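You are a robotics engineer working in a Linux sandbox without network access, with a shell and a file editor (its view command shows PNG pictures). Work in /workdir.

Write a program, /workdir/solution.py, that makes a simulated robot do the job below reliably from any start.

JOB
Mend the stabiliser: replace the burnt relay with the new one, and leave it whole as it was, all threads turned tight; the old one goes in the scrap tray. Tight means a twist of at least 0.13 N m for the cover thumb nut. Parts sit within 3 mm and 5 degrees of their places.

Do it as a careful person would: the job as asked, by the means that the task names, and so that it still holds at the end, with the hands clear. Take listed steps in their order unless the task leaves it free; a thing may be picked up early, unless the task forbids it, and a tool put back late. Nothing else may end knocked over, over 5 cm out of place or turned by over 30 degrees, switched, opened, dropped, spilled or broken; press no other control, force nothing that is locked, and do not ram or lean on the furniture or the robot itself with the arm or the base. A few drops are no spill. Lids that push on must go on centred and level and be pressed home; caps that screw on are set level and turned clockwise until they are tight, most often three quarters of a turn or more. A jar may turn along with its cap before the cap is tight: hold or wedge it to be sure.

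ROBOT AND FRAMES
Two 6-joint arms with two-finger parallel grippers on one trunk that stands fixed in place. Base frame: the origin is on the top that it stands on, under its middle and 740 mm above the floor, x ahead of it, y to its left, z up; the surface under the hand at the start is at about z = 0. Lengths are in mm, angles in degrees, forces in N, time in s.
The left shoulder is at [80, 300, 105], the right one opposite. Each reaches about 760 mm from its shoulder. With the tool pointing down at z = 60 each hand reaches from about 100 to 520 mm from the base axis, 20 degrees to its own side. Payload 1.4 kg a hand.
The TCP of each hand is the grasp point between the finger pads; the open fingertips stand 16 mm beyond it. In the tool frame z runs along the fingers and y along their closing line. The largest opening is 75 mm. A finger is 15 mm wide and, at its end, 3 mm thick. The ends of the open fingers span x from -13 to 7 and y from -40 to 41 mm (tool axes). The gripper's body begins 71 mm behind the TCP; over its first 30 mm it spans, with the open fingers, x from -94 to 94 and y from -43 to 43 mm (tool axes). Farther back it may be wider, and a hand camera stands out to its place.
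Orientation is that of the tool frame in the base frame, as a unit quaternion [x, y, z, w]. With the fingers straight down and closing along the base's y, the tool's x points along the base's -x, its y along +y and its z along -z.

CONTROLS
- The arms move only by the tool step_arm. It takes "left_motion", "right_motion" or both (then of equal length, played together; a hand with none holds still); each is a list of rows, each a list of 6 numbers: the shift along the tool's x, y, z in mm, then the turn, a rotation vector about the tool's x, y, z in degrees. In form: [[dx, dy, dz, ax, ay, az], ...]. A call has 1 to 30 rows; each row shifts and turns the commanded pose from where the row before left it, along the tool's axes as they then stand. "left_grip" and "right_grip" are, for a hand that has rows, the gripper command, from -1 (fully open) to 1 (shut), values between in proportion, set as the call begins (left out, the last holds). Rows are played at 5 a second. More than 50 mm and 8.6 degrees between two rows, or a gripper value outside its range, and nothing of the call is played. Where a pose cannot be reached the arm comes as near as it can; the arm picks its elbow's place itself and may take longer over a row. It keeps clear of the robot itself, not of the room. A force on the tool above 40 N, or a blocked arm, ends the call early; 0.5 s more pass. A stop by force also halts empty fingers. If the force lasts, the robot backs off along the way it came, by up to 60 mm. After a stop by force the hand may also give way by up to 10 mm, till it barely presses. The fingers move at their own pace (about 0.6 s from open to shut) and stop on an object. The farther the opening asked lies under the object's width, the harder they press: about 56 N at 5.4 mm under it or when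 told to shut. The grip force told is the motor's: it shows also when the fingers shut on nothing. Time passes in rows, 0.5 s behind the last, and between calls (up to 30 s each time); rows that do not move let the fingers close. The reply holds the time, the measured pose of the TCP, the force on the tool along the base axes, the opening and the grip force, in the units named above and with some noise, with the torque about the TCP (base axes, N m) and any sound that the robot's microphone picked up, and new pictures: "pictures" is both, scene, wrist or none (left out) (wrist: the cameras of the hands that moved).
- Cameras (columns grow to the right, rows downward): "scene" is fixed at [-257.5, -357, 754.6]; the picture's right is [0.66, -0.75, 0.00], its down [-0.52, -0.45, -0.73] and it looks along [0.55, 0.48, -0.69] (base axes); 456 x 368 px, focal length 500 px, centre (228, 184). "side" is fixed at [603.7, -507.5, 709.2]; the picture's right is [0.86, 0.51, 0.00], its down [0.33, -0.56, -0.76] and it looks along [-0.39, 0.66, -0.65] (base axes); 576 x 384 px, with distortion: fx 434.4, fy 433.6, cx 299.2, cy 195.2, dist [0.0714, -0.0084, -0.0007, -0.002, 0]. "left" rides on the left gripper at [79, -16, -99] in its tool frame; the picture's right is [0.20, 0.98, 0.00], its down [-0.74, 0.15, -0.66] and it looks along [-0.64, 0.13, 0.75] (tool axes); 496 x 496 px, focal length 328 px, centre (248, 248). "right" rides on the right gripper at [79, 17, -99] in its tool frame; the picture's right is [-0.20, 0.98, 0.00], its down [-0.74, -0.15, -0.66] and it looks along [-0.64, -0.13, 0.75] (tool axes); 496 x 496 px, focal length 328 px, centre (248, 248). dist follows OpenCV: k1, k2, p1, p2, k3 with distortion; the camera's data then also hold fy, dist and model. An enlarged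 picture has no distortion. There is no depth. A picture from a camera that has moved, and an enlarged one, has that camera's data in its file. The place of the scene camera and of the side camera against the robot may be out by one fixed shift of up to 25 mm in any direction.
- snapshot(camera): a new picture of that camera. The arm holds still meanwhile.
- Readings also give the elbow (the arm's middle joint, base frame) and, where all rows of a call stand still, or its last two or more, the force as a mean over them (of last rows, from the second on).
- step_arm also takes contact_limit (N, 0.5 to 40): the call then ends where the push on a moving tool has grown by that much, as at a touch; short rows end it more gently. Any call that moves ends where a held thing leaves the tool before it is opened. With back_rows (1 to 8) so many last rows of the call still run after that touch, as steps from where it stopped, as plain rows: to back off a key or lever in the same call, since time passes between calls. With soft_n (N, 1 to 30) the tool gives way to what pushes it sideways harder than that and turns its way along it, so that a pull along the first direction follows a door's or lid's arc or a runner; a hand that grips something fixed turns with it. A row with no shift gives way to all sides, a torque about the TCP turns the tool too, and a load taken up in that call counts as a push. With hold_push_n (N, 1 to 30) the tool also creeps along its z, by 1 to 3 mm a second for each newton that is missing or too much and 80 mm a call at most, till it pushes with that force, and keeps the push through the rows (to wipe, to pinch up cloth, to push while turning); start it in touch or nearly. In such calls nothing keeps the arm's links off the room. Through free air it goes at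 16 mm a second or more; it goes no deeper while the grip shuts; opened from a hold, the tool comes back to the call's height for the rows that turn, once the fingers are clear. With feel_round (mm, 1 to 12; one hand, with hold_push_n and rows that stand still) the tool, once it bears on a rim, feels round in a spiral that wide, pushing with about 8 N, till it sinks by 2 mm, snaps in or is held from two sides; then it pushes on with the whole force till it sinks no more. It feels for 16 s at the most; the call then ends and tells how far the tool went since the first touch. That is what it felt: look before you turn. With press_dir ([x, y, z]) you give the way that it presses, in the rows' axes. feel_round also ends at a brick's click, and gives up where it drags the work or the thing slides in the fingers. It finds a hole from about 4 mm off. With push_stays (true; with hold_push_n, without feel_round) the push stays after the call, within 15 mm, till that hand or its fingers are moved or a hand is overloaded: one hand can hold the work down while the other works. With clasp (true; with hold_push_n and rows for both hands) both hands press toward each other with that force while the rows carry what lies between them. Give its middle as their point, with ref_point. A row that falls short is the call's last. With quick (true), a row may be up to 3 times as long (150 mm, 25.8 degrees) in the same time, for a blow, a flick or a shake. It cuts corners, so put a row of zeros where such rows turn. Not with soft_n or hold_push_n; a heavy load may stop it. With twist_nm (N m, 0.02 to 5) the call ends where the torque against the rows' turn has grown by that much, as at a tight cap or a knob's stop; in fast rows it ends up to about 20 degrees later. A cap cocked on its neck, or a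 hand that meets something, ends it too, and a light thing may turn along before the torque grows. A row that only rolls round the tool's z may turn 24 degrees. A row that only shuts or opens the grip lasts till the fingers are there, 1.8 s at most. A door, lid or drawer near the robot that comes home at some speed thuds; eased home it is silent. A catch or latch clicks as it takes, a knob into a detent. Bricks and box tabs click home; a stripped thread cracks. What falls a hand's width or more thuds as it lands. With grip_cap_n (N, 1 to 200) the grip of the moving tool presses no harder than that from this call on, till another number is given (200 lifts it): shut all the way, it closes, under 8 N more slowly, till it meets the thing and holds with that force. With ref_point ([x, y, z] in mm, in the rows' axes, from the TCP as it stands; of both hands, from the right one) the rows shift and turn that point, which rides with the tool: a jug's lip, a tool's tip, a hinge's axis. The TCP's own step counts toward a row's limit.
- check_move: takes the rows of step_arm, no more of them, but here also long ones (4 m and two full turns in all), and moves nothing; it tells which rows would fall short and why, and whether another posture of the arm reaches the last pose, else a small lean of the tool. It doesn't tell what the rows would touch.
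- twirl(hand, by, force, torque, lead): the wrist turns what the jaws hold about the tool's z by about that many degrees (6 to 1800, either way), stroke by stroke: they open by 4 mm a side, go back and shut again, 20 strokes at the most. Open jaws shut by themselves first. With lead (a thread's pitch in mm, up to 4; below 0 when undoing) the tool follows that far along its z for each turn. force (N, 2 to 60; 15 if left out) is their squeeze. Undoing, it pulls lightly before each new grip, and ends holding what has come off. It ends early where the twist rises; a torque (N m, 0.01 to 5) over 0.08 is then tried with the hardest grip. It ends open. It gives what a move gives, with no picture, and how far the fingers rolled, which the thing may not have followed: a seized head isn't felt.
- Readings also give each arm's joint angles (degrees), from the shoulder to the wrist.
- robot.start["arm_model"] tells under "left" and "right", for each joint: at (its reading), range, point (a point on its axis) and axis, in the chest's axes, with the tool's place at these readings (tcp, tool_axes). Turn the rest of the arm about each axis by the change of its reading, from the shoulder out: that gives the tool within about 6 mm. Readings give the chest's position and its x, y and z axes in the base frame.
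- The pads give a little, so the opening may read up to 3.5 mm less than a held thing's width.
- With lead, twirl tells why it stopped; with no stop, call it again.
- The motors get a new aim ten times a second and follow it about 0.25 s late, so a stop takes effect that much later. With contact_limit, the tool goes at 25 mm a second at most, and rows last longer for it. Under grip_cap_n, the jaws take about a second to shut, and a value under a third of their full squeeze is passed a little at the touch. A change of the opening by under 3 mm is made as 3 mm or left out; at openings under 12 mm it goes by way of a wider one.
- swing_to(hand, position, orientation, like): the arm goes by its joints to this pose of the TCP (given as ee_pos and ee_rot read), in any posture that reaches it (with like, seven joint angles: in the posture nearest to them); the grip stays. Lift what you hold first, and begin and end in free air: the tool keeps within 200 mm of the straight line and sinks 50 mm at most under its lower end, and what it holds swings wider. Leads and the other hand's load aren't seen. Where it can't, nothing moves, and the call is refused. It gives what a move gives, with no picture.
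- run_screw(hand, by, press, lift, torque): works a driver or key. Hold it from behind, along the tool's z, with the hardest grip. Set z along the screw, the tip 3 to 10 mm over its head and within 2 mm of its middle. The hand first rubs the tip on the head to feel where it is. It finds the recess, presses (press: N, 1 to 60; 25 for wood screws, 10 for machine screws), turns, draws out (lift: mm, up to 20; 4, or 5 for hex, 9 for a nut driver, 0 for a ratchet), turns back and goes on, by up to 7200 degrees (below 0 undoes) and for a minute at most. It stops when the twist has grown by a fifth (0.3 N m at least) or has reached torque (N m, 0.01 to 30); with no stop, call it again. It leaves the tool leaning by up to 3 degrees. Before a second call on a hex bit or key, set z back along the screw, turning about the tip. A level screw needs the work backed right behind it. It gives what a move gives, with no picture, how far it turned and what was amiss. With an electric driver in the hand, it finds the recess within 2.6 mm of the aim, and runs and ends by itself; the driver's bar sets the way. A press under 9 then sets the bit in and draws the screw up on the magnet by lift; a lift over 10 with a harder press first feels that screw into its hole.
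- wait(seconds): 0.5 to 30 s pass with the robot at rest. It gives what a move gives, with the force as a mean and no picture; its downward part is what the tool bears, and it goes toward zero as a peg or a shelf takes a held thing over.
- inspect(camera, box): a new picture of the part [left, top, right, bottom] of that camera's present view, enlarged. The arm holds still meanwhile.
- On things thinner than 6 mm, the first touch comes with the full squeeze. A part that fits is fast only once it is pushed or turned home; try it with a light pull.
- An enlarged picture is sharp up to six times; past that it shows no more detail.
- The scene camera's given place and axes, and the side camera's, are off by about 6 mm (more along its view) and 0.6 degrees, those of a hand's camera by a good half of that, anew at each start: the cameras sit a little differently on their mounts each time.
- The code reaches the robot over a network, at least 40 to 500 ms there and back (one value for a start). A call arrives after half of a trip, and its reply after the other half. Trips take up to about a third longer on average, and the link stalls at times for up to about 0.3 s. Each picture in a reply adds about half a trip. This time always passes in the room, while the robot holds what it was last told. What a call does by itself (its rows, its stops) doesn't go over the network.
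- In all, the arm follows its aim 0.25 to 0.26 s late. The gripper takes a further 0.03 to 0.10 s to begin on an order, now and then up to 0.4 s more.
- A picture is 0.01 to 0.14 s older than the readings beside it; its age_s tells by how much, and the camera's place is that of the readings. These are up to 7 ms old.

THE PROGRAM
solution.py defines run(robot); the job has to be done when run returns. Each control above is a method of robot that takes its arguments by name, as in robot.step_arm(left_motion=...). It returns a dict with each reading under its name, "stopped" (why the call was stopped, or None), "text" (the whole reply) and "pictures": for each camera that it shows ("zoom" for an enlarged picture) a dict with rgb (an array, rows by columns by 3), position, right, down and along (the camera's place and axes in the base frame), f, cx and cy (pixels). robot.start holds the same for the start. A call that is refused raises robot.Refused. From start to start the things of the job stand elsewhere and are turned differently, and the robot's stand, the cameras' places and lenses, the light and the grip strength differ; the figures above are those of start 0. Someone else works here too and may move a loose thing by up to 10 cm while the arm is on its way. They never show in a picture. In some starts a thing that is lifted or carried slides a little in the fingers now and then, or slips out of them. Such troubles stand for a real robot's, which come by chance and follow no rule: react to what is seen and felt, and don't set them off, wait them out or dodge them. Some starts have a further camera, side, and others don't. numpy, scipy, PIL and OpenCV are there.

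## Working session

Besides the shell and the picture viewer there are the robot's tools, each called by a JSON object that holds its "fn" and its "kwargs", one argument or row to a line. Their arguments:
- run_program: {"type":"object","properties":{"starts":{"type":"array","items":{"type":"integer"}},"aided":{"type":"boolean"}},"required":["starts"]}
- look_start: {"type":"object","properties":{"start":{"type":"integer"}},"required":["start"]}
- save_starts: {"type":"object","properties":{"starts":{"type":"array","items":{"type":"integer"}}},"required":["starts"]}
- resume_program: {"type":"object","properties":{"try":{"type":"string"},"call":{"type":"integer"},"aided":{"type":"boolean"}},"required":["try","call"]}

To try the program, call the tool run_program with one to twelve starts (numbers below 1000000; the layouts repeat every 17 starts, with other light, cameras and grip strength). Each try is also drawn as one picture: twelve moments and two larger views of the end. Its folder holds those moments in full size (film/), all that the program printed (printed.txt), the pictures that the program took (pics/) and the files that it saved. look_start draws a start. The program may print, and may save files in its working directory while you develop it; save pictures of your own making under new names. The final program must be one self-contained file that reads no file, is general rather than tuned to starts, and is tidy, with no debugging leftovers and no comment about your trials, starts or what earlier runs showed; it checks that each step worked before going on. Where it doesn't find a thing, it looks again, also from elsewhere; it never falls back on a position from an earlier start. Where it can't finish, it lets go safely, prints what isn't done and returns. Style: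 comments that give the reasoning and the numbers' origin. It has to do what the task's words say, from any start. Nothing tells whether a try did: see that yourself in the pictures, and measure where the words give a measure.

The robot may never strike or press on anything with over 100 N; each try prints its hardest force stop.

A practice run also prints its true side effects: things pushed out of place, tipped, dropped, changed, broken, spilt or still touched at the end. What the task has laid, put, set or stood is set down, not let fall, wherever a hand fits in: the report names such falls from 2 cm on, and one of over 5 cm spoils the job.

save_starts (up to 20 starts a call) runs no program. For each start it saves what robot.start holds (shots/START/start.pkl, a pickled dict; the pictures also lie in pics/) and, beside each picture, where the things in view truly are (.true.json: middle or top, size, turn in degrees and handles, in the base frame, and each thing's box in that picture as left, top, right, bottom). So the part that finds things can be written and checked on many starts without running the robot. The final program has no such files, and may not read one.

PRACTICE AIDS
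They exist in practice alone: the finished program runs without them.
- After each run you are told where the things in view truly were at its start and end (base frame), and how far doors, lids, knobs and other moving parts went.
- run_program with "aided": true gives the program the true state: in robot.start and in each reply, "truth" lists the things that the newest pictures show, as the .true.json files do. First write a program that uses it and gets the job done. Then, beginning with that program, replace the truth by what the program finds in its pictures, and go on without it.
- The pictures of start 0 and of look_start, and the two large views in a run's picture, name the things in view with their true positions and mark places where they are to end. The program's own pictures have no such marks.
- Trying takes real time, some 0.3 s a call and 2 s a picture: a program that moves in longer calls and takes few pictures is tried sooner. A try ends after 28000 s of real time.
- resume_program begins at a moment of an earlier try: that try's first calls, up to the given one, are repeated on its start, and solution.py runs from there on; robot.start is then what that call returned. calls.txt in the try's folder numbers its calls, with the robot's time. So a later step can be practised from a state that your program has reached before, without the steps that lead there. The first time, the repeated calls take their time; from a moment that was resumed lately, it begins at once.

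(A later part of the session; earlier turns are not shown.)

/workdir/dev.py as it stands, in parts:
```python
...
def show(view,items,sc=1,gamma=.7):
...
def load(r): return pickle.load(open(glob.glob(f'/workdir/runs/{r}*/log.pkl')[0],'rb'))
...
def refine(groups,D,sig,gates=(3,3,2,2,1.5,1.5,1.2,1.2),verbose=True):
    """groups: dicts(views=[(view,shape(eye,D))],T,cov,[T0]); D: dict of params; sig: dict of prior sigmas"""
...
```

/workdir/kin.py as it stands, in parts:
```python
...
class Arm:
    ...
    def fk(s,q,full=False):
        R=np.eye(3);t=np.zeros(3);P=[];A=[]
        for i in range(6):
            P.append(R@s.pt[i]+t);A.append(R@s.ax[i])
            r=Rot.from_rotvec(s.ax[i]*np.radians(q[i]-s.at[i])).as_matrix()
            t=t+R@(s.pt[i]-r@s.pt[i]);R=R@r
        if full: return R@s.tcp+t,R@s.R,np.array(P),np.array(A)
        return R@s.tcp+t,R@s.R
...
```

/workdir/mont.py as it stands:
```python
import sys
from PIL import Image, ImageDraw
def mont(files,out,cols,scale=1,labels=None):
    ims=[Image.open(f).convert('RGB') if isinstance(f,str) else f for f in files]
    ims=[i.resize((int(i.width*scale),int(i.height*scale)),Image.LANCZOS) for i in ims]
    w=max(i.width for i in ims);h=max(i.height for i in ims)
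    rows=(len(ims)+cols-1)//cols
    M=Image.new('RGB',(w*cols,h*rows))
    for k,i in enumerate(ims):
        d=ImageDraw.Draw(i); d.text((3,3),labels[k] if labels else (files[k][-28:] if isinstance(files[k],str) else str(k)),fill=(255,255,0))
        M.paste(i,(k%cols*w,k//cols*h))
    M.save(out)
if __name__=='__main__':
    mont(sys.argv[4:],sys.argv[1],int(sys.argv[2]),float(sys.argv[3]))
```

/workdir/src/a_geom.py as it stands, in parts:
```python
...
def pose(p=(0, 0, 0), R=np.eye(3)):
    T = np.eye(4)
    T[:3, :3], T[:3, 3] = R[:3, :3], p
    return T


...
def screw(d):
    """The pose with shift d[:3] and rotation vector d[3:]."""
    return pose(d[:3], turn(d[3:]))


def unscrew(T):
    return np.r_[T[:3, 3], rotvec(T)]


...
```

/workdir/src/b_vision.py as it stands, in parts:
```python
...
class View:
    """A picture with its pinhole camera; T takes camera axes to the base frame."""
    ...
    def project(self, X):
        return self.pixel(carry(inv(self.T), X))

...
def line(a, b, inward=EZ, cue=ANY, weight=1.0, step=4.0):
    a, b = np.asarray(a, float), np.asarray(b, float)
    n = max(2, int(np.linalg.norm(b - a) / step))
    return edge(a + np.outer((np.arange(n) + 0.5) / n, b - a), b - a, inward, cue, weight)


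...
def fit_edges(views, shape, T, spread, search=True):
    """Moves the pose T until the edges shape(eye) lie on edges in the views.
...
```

```bash
cd /workdir; cat > t6.py <<'E'
from dev import *
from kin import Arm
M=pickle.load(open('M.pkl','rb'))
for r in ('005_start0','005_start9'):
  st=pickle.load(open(f'shots/{r[9:]}/start.pkl','rb'))
  for side in('left','right'):
    a=Arm(st,side);e1=[];e2=[]
    for l in load(r):
        if l['side']==side and l['cam']==side and l['tag']=='view':
            T=pose(*a.fk(np.array(l['q'])[[0,1,3,4,5,6]]))
            e1.append(unscrew(inv(T)@pose(l['p'],l['R'])));e2.append(unscrew(inv(T)@View(l['pic']).T@inv(M[side])))
    print(r,side,np.std(e1,0),np.std(e2,0),np.std(np.array(e1)-e2,0))
E
python3 t6.py
cat > t7.py <<'E'
from dev import *
M=pickle.load(open('M.pkl','rb'))
mount={('0','left'):[0.89,0.99,-5.15,-0.21,0.24,-0.07],('0','right'):[-3.96,3.65,2.53,0.25,0.09,-0.33],('3','left'):[-6.29,-2.32,7.55,-0.74,0.2,0.01],('3','right'):[-1.15,0.02,-4.18,-0.04,-0.1,-0.09],
('7','left'):[-0.68,2.41,-3.23,-0.69,0.21,-0.14],('7','right'):[2.3,3.2,-1.03,0.44,0.36,-0.06],('9','left'):[0.29,-6.04,-1.2,-0.56,0.23,0.04],('9','right'):[5.7,-1.13,-1.17,0.65,0.28,0.12]}
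# triangulate the silhouette corners over the openings
ims=[]
for side in('left','right'):
  for l in [l for l in load('005_start9') if l['tag']=='finger' and l['side']==side][:2]:
    v=View(l['pic']);v.T=screw(np.array(mount['9',side]))@M[side]
    im=cv2.resize((255*(l['pic']['rgb']/255.)**.5).astype(np.uint8),None,fx=2,fy=2,interpolation=cv2.INTER_CUBIC)
    for s in(-1,1):
        for P in ([[-28,1.5,-56],[-4,0,16],[4,0,16],[28,1.5,-56]],[[4,2,16],[11,6,-8],[27,20,-50]]):
            P=np.array(P,float);P[:,1]=s*(P[:,1]+l['op']/2)
            cv2.polylines(im,[np.int32((v.project(P)+.5)*2-.5)],False,(255,0,0),1)
    ims.append(Image.fromarray(im[300:900]))
mont(ims,'v/a.png',2,.8)
E
python3 t7.py
```

```text
005_start0 left [0.15 0.18 0.2  0.04 0.04 0.07] [0.3  0.24 0.24 0.03 0.03 0.04] [0.28 0.24 0.2  0.03 0.04 0.06]
005_start0 right [0.21 0.22 0.2  0.06 0.05 0.06] [0.23 0.39 0.21 0.03 0.04 0.05] [0.2  0.24 0.2  0.05 0.04 0.04]
005_start9 left [0.18 0.14 0.16 0.04 0.05 0.06] [0.18 0.25 0.16 0.03 0.04 0.05] [0.17 0.23 0.17 0.04 0.03 0.05]
005_start9 right [0.2  0.23 0.23 0.07 0.05 0.06] [0.26 0.21 0.2  0.04 0.04 0.04] [0.23 0.16 0.14 0.06 0.04 0.05]
```

View /workdir/v/a.png

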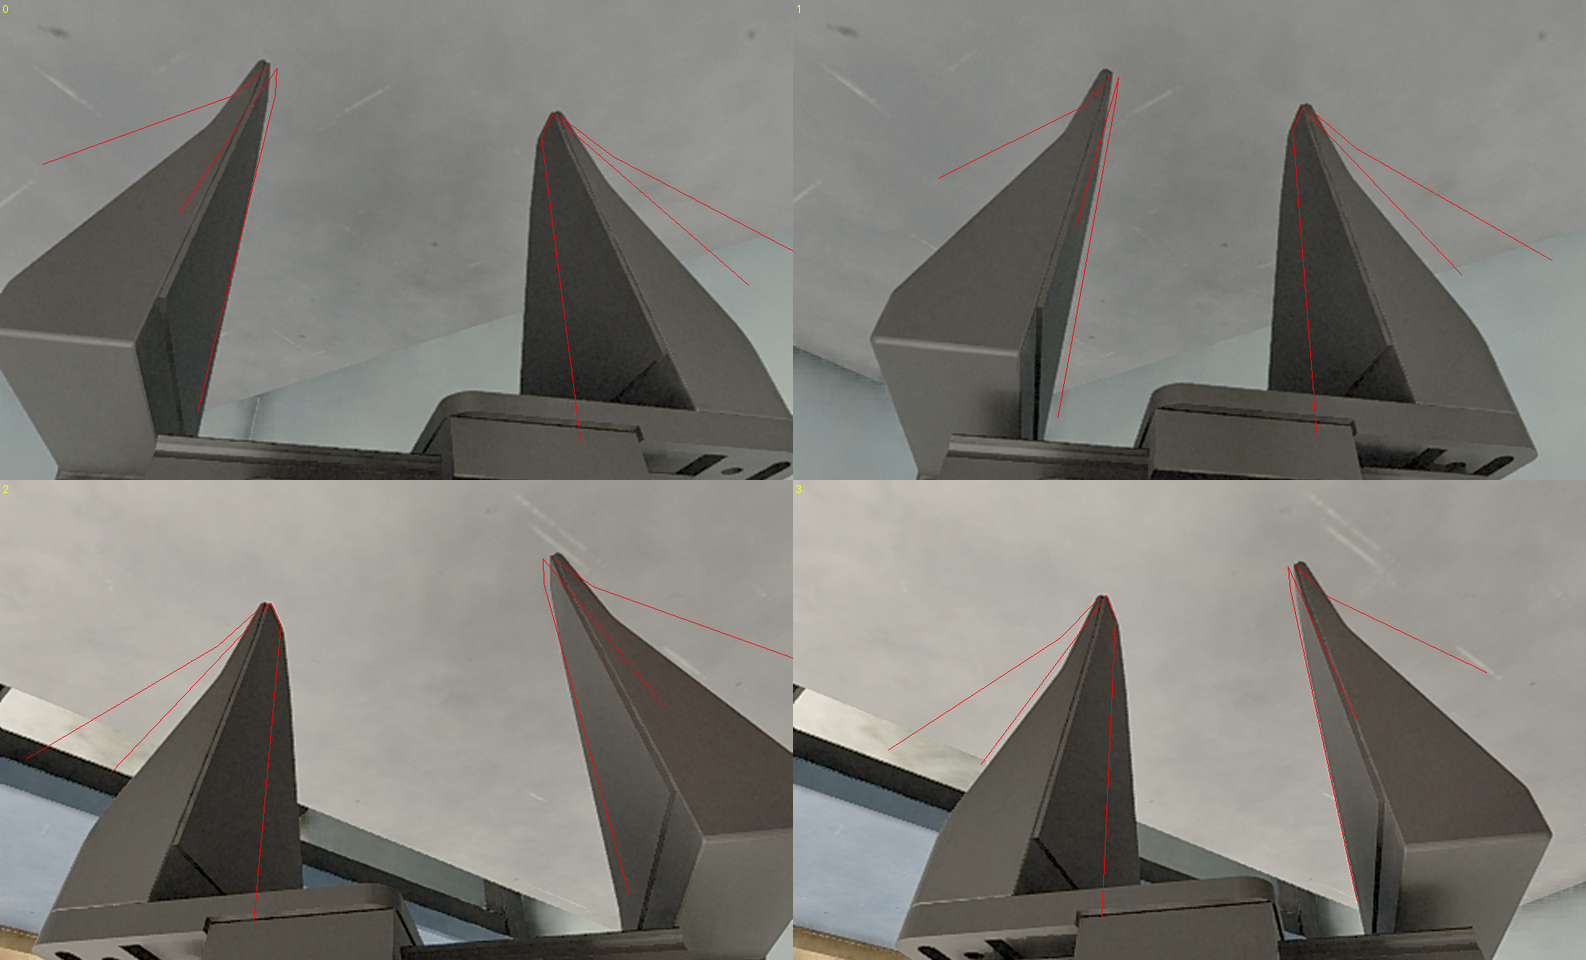

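```bash
cd /workdir; cat > t7.py <<'E'
from dev import *
M=pickle.load(open('M.pkl','rb'))
mount={('0','left'):[0.89,0.99,-5.15,-0.21,0.24,-0.07],('0','right'):[-3.96,3.65,2.53,0.25,0.09,-0.33],('3','left'):[-6.29,-2.32,7.55,-0.74,0.2,0.01],('3','right'):[-1.15,0.02,-4.18,-0.04,-0.1,-0.09],
('7','left'):[-0.68,2.41,-3.23,-0.69,0.21,-0.14],('7','right'):[2.3,3.2,-1.03,0.44,0.36,-0.06],('9','left'):[0.29,-6.04,-1.2,-0.56,0.23,0.04],('9','right'):[5.7,-1.13,-1.17,0.65,0.28,0.12]}
ls=[l for l in load('005_start9') if l['tag']=='finger' and l['side']=='left']
print([l['op'] for l in ls])
v=View(ls[0]['pic']);v.T=screw(np.array(mount['9','left']))@M['left']
P={'at':(-1,(264,61),(314,69)),'ak':(-1,(213,125),(272,134)),'ao':(-1,(8,285),(98,293)),'ai':(-1,(203,432),(250,437)),
'bt':(1,(556,112),(511,104)),'bf':(1,(538,143),(496,133)),'bi':(1,(521,392),(475,388)),'bk':(1,(610,185),(556,173)),'bo':(1,(745,330),(684,318))}
X={}
for k,(s,*uv) in P.items():
    f=lambda x:np.concatenate([v.project(x*[1,s,1]+[0,s*l['op']/2,0])-[u/1.6-.5,(w/.8+300)/2-.5] for l,(u,w) in zip(ls,uv)])
    X[k]=least_squares(f,[0,0,0.]).x;print(k,X[k])
D={}
seg={'a1':(-1,X['at']+[-1,1,-1],X['ak'],1),'a2':(-1,X['ak'],X['ao'],1),'a3':(-1,np.array([-4,1,14.]),X['ai'],-1),
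     'b1':(1,X['bt']+[-1,1,-1],X['bk'],1),'b2':(1,X['bk'],X['bo'],1),'b3':(1,X['bf'],X['bi'],-1),'b4':(1,X['bt']*[1,0,1],X['bf'],-1)}
sig={}
for k,(s,a,b,o) in seg.items():
    for e,p in(('p',a),('q',b)):
        for i,c in enumerate('xyz'):D[k+e+c]=p[i];sig[k+e+c]=3. if not(c=='z' and k!='b4' or c=='x' and k=='b4') else .01
for k in('at','bt'):
    for i,c in enumerate('xyz'):D[k+c]=X[k][i];sig[k+c]=2.
def mk(op,side):
    m=1 if side=='left' else -1
    def shape(eye,D):
        E=[]
        for k,(s,a,b,o) in seg.items():
            a,b=[np.array([D[k+e+'x'],m*s*(D[k+e+'y']+op/2),D[k+e+'z']]) for e in'pq']
            if o<0 and op<(45 if s<0 else 20): continue
            E.append(line(a+(b-a)*.1,b-(b-a)*.1,-o*s*m*EY,DARK,1,1.5 if k[1] in'14' else 3))
        for k,s in(('at',-1),('bt',1)):
            a=np.array([D[k+'x'],m*s*(D[k+'y']+op/2),D[k+'z']])
            E.append(line(a-.3*EY,a+.3*EY,-EZ,DARK,2))
        return np.vstack(E)
    return shape
G=[]
for (r,side),x in mount.items():
    vs=[]
    for l in load('005_start'+r):
        if l['tag'][:6]=='finger' and l['side']==side:
            v=View(l['pic']);v.T=screw(np.array(x))@M[side];vs.append((v,mk(l['op'],side)))
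    G.append(dict(views=vs,T=np.eye(4),cov=np.diag([.5,.4,1.5,.25,.25,.15])**2))
for g in G:
    g['T0']=np.eye(4);g['T']=fit_edges([g['views'][0][0]],lambda e:g['views'][0][1](e,D),np.eye(4),[2,2,2,.3,.3,.3]).T
D=refine(G,D,sig,gates=(6,5,4,3,3,2,2,1.5,1.5,1.5,1.2))
for g in G:print(unscrew(g['T']),np.sqrt(np.diag(g['post'])))
pickle.dump(D,open('finger.pkl','wb'))
mont([show(v,[(lambda e:s(e,D),g['T'])]) for g in (G[2],G[5]) for v,s in g['views'][:1]+g['views'][2:]],'v/a.png',4,.9)
E
python3 t7.py
```

```text
[74.9, 49.9, 25.0, 0.0]
at [ 5.93  3.42 15.78]
ak [ 4.09  9.56 -9.86]
ao [  4.1   28.22 -53.1 ]
ai [-77.59   6.27 -40.94]
bt [ 7.85 -1.97 11.97]
bf [-3.9  -1.85 13.81]
bi [-47.38  -0.85 -36.91]
bk [ 12.     0.85 -18.8 ]
bo [  7.17  20.   -48.21]
rms 0.243 a1px=9.11(0.38) a1py=2.47(0.22) a1pz=14.78(0.01) a1qx=5.40(0.51) a1qy=9.19(0.29) a1qz=-9.86(0.01) a2px=6.35(0.44) a2py=8.06(0.38) a2pz=-9.86(0.01) a2qx=6.22(0.43) a2qy=26.49(0.38) a2qz=-53.10(0.01) a3px=0.31(1.81) a3py=0.07(0.26) a3pz=14.00(0.01) a3qx=-66.08(1.97) a3qy=5.29(0.27) a3qz=-40.94(0.01) b1px=11.11(0.32) b1py=-3.05(0.22) b1pz=10.97(0.01) b1qx=12.48(0.35) b1qy=0.63(0.26) b1qz=-18.80(0.01) b2px=9.00(0.42) b2py=5.44(0.43) b2pz=-18.80(0.01) b2qx=8.45(0.47) b2qy=18.03(0.51) b2qz=-48.21(0.01) b3px=-5.39(1.12) b3py=-1.88(0.30) b3pz=13.81(0.01) b3qx=-50.88(1.08) b3qy=0.59(0.30) b3qz=-36.91(0.01) b4px=7.85(0.01) b4py=-1.35(0.40) b4pz=14.26(1.08) b4qx=-3.90(0.01) b4qy=-1.33(0.40) b4qz=14.66(1.07) atx=6.04(0.98) aty=3.42(2.00) atz=15.38(1.52) btx=7.90(0.89) bty=-1.97(2.00) btz=12.59(1.39)
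[ 0.66  0.02 -0.38 -0.03 -0.12  0.  ] [0.11 0.04 0.19 0.08 0.11 0.08]
[-0.5  -0.54 -0.52 -0.14  0.06 -0.15] [0.1  0.04 0.18 0.08 0.12 0.08]
[-0.03 -1.13  0.56 -0.16 -0.11 -0.07] [0.09 0.05 0.16 0.08 0.11 0.09]
[-0.1  -0.76 -2.54 -0.16 -0.05 -0.11] [0.1  0.04 0.2  0.08 0.13 0.08]
[ 0.39  0.26  0.57 -0.05 -0.05 -0.01] [0.1  0.04 0.17 0.07 0.09 0.07]
[ 0.18  0.14  0.16  0.21 -0.07 -0.03] [0.11 0.05 0.19 0.08 0.13 0.08]
[-0.1  -0.41  0.15 -0.06  0.16  0.03] [0.1  0.05 0.19 0.08 0.13 0.08]
[ 0.18 -0.24 -1.06 -0.05  0.04 -0.02] [0.12 0.04 0.19 0.08 0.12 0.08]
```

View /workdir/v/a.png

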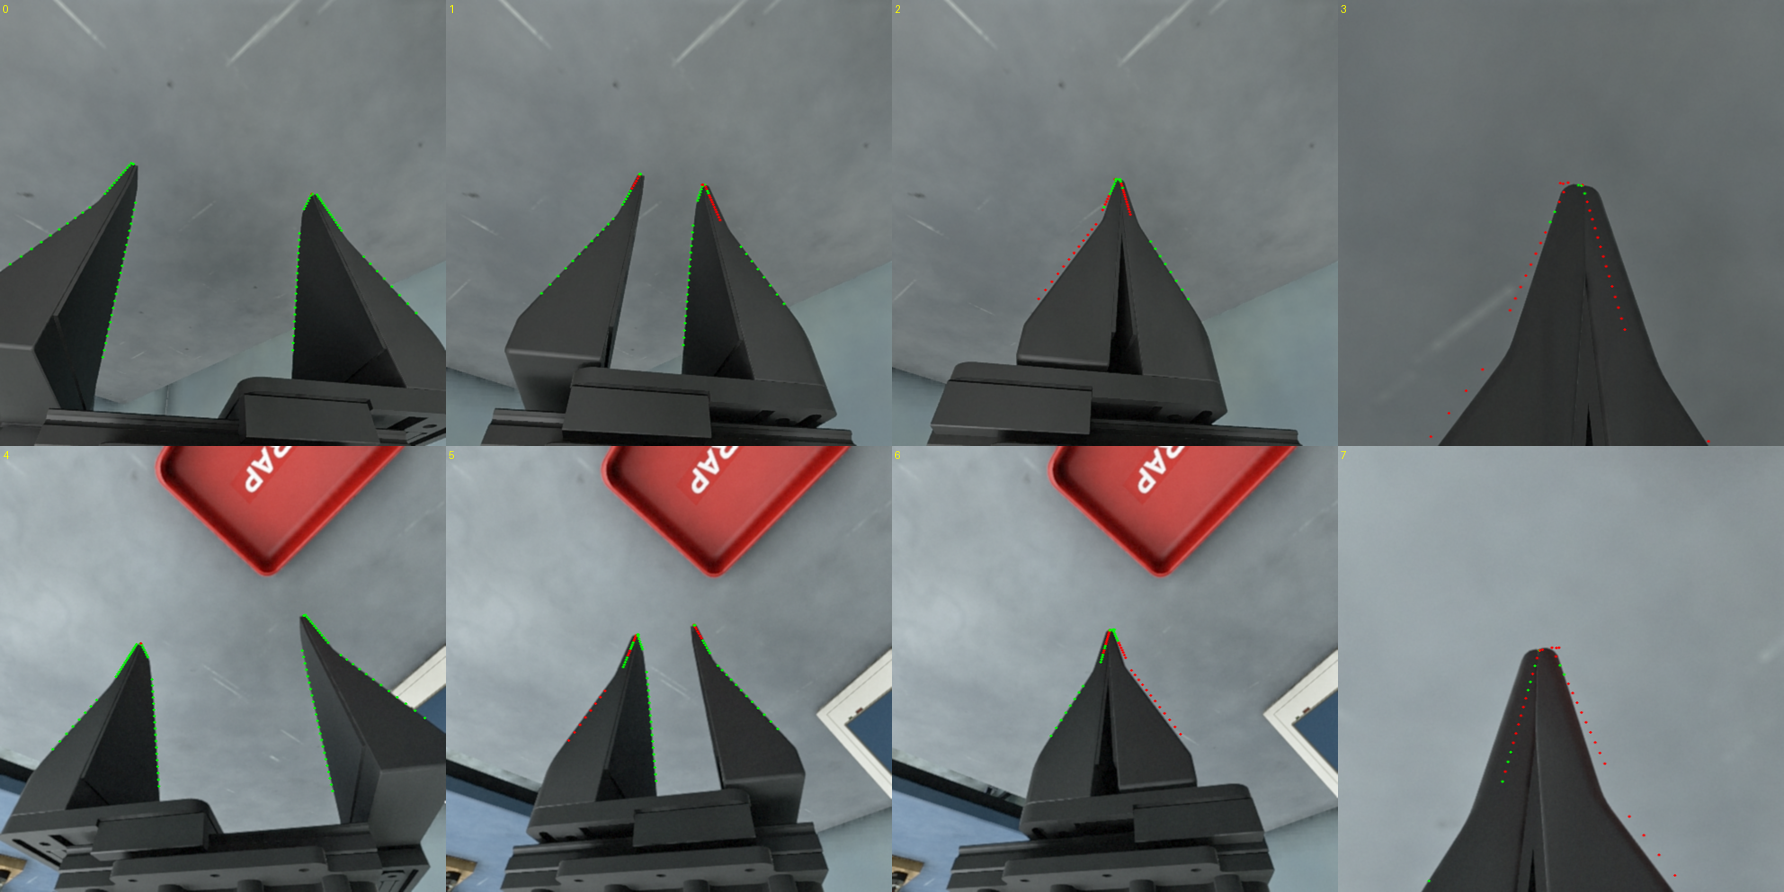

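```bash
cd /workdir; cat > t8.py <<'E'
from dev import *
M=pickle.load(open('M.pkl','rb'))
mount={('0','left'):[0.89,0.99,-5.15,-0.21,0.24,-0.07],('0','right'):[-3.96,3.65,2.53,0.25,0.09,-0.33],('3','left'):[-6.29,-2.32,7.55,-0.74,0.2,0.01],('3','right'):[-1.15,0.02,-4.18,-0.04,-0.1,-0.09],
('7','left'):[-0.68,2.41,-3.23,-0.69,0.21,-0.14],('7','right'):[2.3,3.2,-1.03,0.44,0.36,-0.06],('9','left'):[0.29,-6.04,-1.2,-0.56,0.23,0.04],('9','right'):[5.7,-1.13,-1.17,0.65,0.28,0.12]}
for (r,side),x in mount.items():
    out=[]
    for l in [l for l in load('005_start'+r) if l['tag']=='finger' and l['side']==side]:
        v=View(l['pic']);v.T=screw(np.array(x))@M[side]
        g=cv2.resize(v.rgb.mean(2),None,fx=4,fy=4,interpolation=cv2.INTER_CUBIC)
        o=[]
        for s in(-1,1):
            uv=v.project([4,s*(l['op']/2+1),16]);u,w=np.int32(uv*4)
            sub=g[w-40:w+30,u-30:u+30];bg=np.median(sub[:10]);m=sub<(bg+np.percentile(sub,5))/2
            ys,xs=np.nonzero(m);t=ys<ys.min()+4
            p=(np.array([xs[t].mean()+u-30,ys.min()+w-40])+.5)/4-.5
            o.append(v.T[:3,3]+v.ray(p)*(16-v.T[2,3])/v.ray(p)[2])
        out.append(np.r_[(o[0][0]+o[1][0])/2,(o[0][1]+o[1][1])/2,o[1][1]-o[0][1]-l['op']])
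    print(r,side,*out)
E
python3 t8.py
```

```text
0 left [ 6.07 -1.33  4.51] [ 6.09 -1.43  3.95] [ 6.15 -1.38  3.77] [ 6.17 -1.76  0.  ]
0 right [4.89 0.66 4.71] [4.83 0.67 4.06] [4.93 0.73 3.83] [5.   0.92 0.  ]
3 left [ 5.96 -2.13  3.49] [ 6.05 -2.29  3.49] [ 6.02 -2.42  3.34] [ 6.08 -2.38  0.77]
3 right [3.92 0.36 5.72] [3.96 0.43 5.13] [4.01 0.41 4.37] [ 4.14  0.6  -0.01]
7 left [ 6.34 -1.21  3.82] [ 6.32 -1.28  3.79] [ 6.36 -1.31  3.71] [ 6.46 -1.36  0.01]
7 right [5.9  1.36 3.91] [6.   1.44 3.97] [5.98 1.48 3.98] [6.09 1.79 0.09]
9 left [ 5.7  -1.62  4.2 ] [ 5.67 -1.72  3.97] [ 5.7  -1.77  3.55] [ 5.75 -1.77  0.08]
9 right [5.03 0.87 5.  ] [4.91 1.03 4.41] [4.89 1.07 3.99] [5.09 1.27 0.03]
```

```bash
cd /workdir; sed -i 's/gates=(6,5,4,3,3,2,2,1.5,1.5,1.5,1.2)/gates=(25,25,20,15,12,10,8,6,5,4,3,3,2,2,1.5,1.5,1.5,1.2)/; s/sig\[k+e+c\]=3\./sig[k+e+c]=8./' t7.py; python3 t7.py | tail -9
```

```text
rms 0.239 a1px=8.11(0.27) a1py=3.03(0.17) a1pz=14.78(0.01) a1qx=8.24(0.26) a1qy=7.51(0.17) a1qz=-9.86(0.01) a2px=8.53(0.28) a2py=6.14(0.28) a2pz=-9.86(0.01) a2qx=8.50(0.31) a2qy=24.42(0.30) a2qz=-53.10(0.01) a3px=-3.81(2.01) a3py=0.50(0.27) a3pz=14.00(0.01) a3qx=-56.80(1.81) a3qy=4.33(0.26) a3qz=-40.94(0.01) b1px=8.66(0.29) b1py=-0.19(0.21) b1pz=10.97(0.01) b1qx=8.76(0.29) b1qy=4.84(0.21) b1qz=-18.80(0.01) b2px=8.84(0.41) b2py=5.55(0.42) b2pz=-18.80(0.01) b2qx=8.99(0.48) b2qy=17.47(0.50) b2qz=-48.21(0.01) b3px=-4.76(1.24) b3py=-1.96(0.33) b3pz=13.81(0.01) b3qx=-51.23(1.17) b3qy=0.75(0.31) b3qz=-36.91(0.01) b4px=7.85(0.01) b4py=-1.34(0.43) b4pz=14.04(1.18) b4qx=-3.90(0.01) b4qy=-1.36(0.43) b4qz=14.30(1.17) atx=6.14(0.97) aty=3.42(2.00) atz=15.08(1.52) btx=8.32(0.78) bty=-1.97(2.00) btz=11.84(1.24)
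[ 0.56  0.05 -0.1  -0.05 -0.11  0.04] [0.09 0.03 0.15 0.06 0.09 0.06]
[-0.57 -0.51 -0.24 -0.1  -0.01 -0.11] [0.09 0.03 0.14 0.06 0.1  0.06]
[-0.14 -1.23  0.79 -0.25  0.01 -0.27] [0.08 0.03 0.13 0.06 0.1  0.05]
[-0.09 -0.77 -2.36 -0.19 -0.06 -0.17] [0.1  0.03 0.16 0.06 0.11 0.06]
[0.23 0.34 0.82 0.02 0.03 0.1 ] [0.09 0.03 0.15 0.06 0.09 0.06]
[ 0.2   0.17  0.39  0.16 -0.04 -0.01] [0.1  0.03 0.16 0.07 0.11 0.06]
[-0.11 -0.49  0.41 -0.1   0.15 -0.06] [0.1  0.03 0.15 0.06 0.11 0.06]
[ 0.08 -0.27 -0.72  0.    0.01 -0.06] [0.1  0.03 0.16 0.07 0.12 0.06]
```

View /workdir/v/a.png

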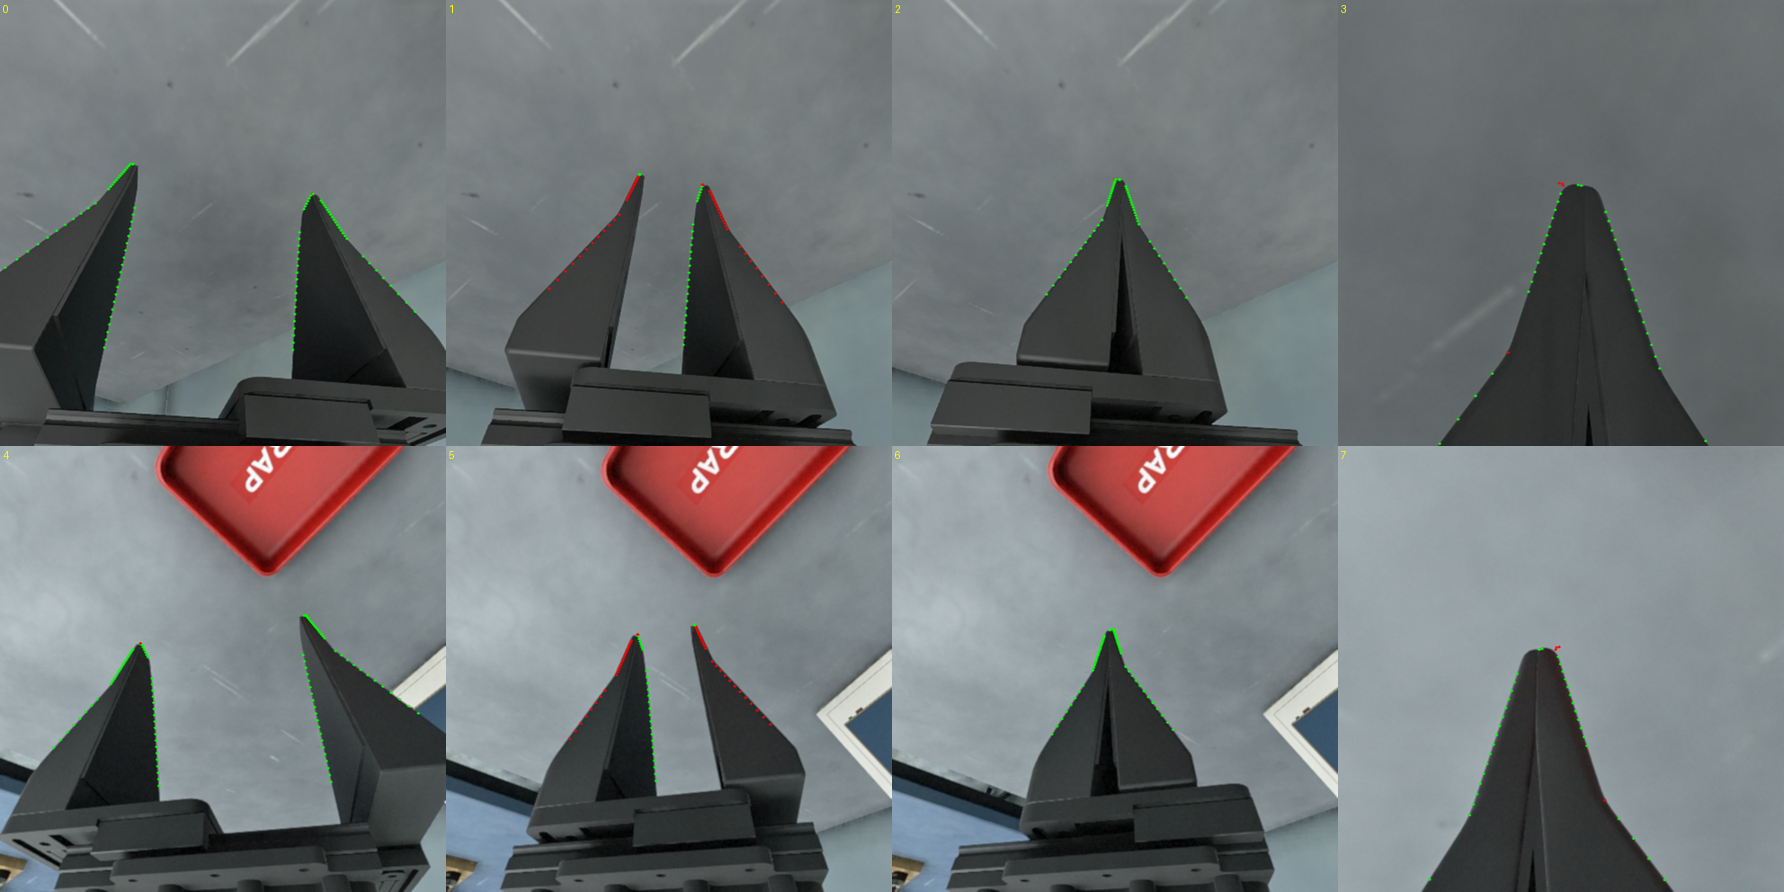

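```bash
cd /workdir; sed -i "s/if l\['tag'\]\[:6\]=='finger' and l\['side'\]==side:/if l['tag'][:6]=='finger' and l['side']==side and l['op']>5:/; s/for v,s in g\['views'\]\[:1\]+g\['views'\]\[2:\]\],'v\/a.png',4,.9/for v,s in g['views']],'v\/a.png',3,.9/" t7.py; python3 t7.py | tail -9
```

```text
rms 0.147 a1px=6.17(0.45) a1py=4.18(0.25) a1pz=14.78(0.01) a1qx=6.16(0.43) a1qy=8.71(0.25) a1qz=-9.86(0.01) a2px=6.46(0.45) a2py=7.90(0.40) a2pz=-9.86(0.01) a2qx=6.39(0.43) a2qy=26.32(0.39) a2qz=-53.10(0.01) a3px=-3.99(1.99) a3py=0.52(0.27) a3pz=14.00(0.01) a3qx=-56.87(1.79) a3qy=4.35(0.26) a3qz=-40.94(0.01) b1px=6.55(0.53) b1py=1.86(0.48) b1pz=10.97(0.01) b1qx=6.53(0.55) b1qy=7.16(0.50) b1qz=-18.80(0.01) b2px=6.77(0.68) b2py=8.20(0.81) b2pz=-18.80(0.01) b2qx=6.35(0.68) b2qy=20.75(0.80) b2qz=-48.21(0.01) b3px=-4.88(1.24) b3py=-1.91(0.33) b3pz=13.81(0.01) b3qx=-51.25(1.17) b3qy=0.74(0.31) b3qz=-36.91(0.01) b4px=7.85(0.01) b4py=-1.27(0.43) b4pz=14.15(1.18) b4qx=-3.90(0.01) b4qy=-1.30(0.43) b4qz=14.38(1.17) atx=5.96(0.98) aty=3.42(2.00) atz=15.36(1.53) btx=7.44(0.98) bty=-1.97(2.00) btz=12.12(1.51)
[ 0.52 -0.01 -0.02 -0.04 -0.1  -0.02] [0.1  0.05 0.2  0.08 0.12 0.09]
[-0.59 -0.57 -0.15 -0.15  0.   -0.14] [0.09 0.05 0.18 0.08 0.11 0.09]
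[-0.01 -1.17  0.77 -0.17  0.01 -0.16] [0.08 0.05 0.16 0.07 0.11 0.08]
[-0.2  -0.74 -2.24 -0.18 -0.09 -0.11] [0.09 0.05 0.19 0.08 0.12 0.09]
[ 0.32  0.26  0.93 -0.01 -0.03 -0.02] [0.09 0.05 0.19 0.08 0.11 0.09]
[ 0.12  0.15  0.49  0.17 -0.09 -0.04] [0.1  0.05 0.19 0.08 0.12 0.09]
[-0.13 -0.38  0.49 -0.04  0.18  0.04] [0.09 0.05 0.18 0.08 0.12 0.09]
[-0.01 -0.2  -0.76  0.02  0.1   0.03] [0.1  0.05 0.19 0.08 0.12 0.09]
```

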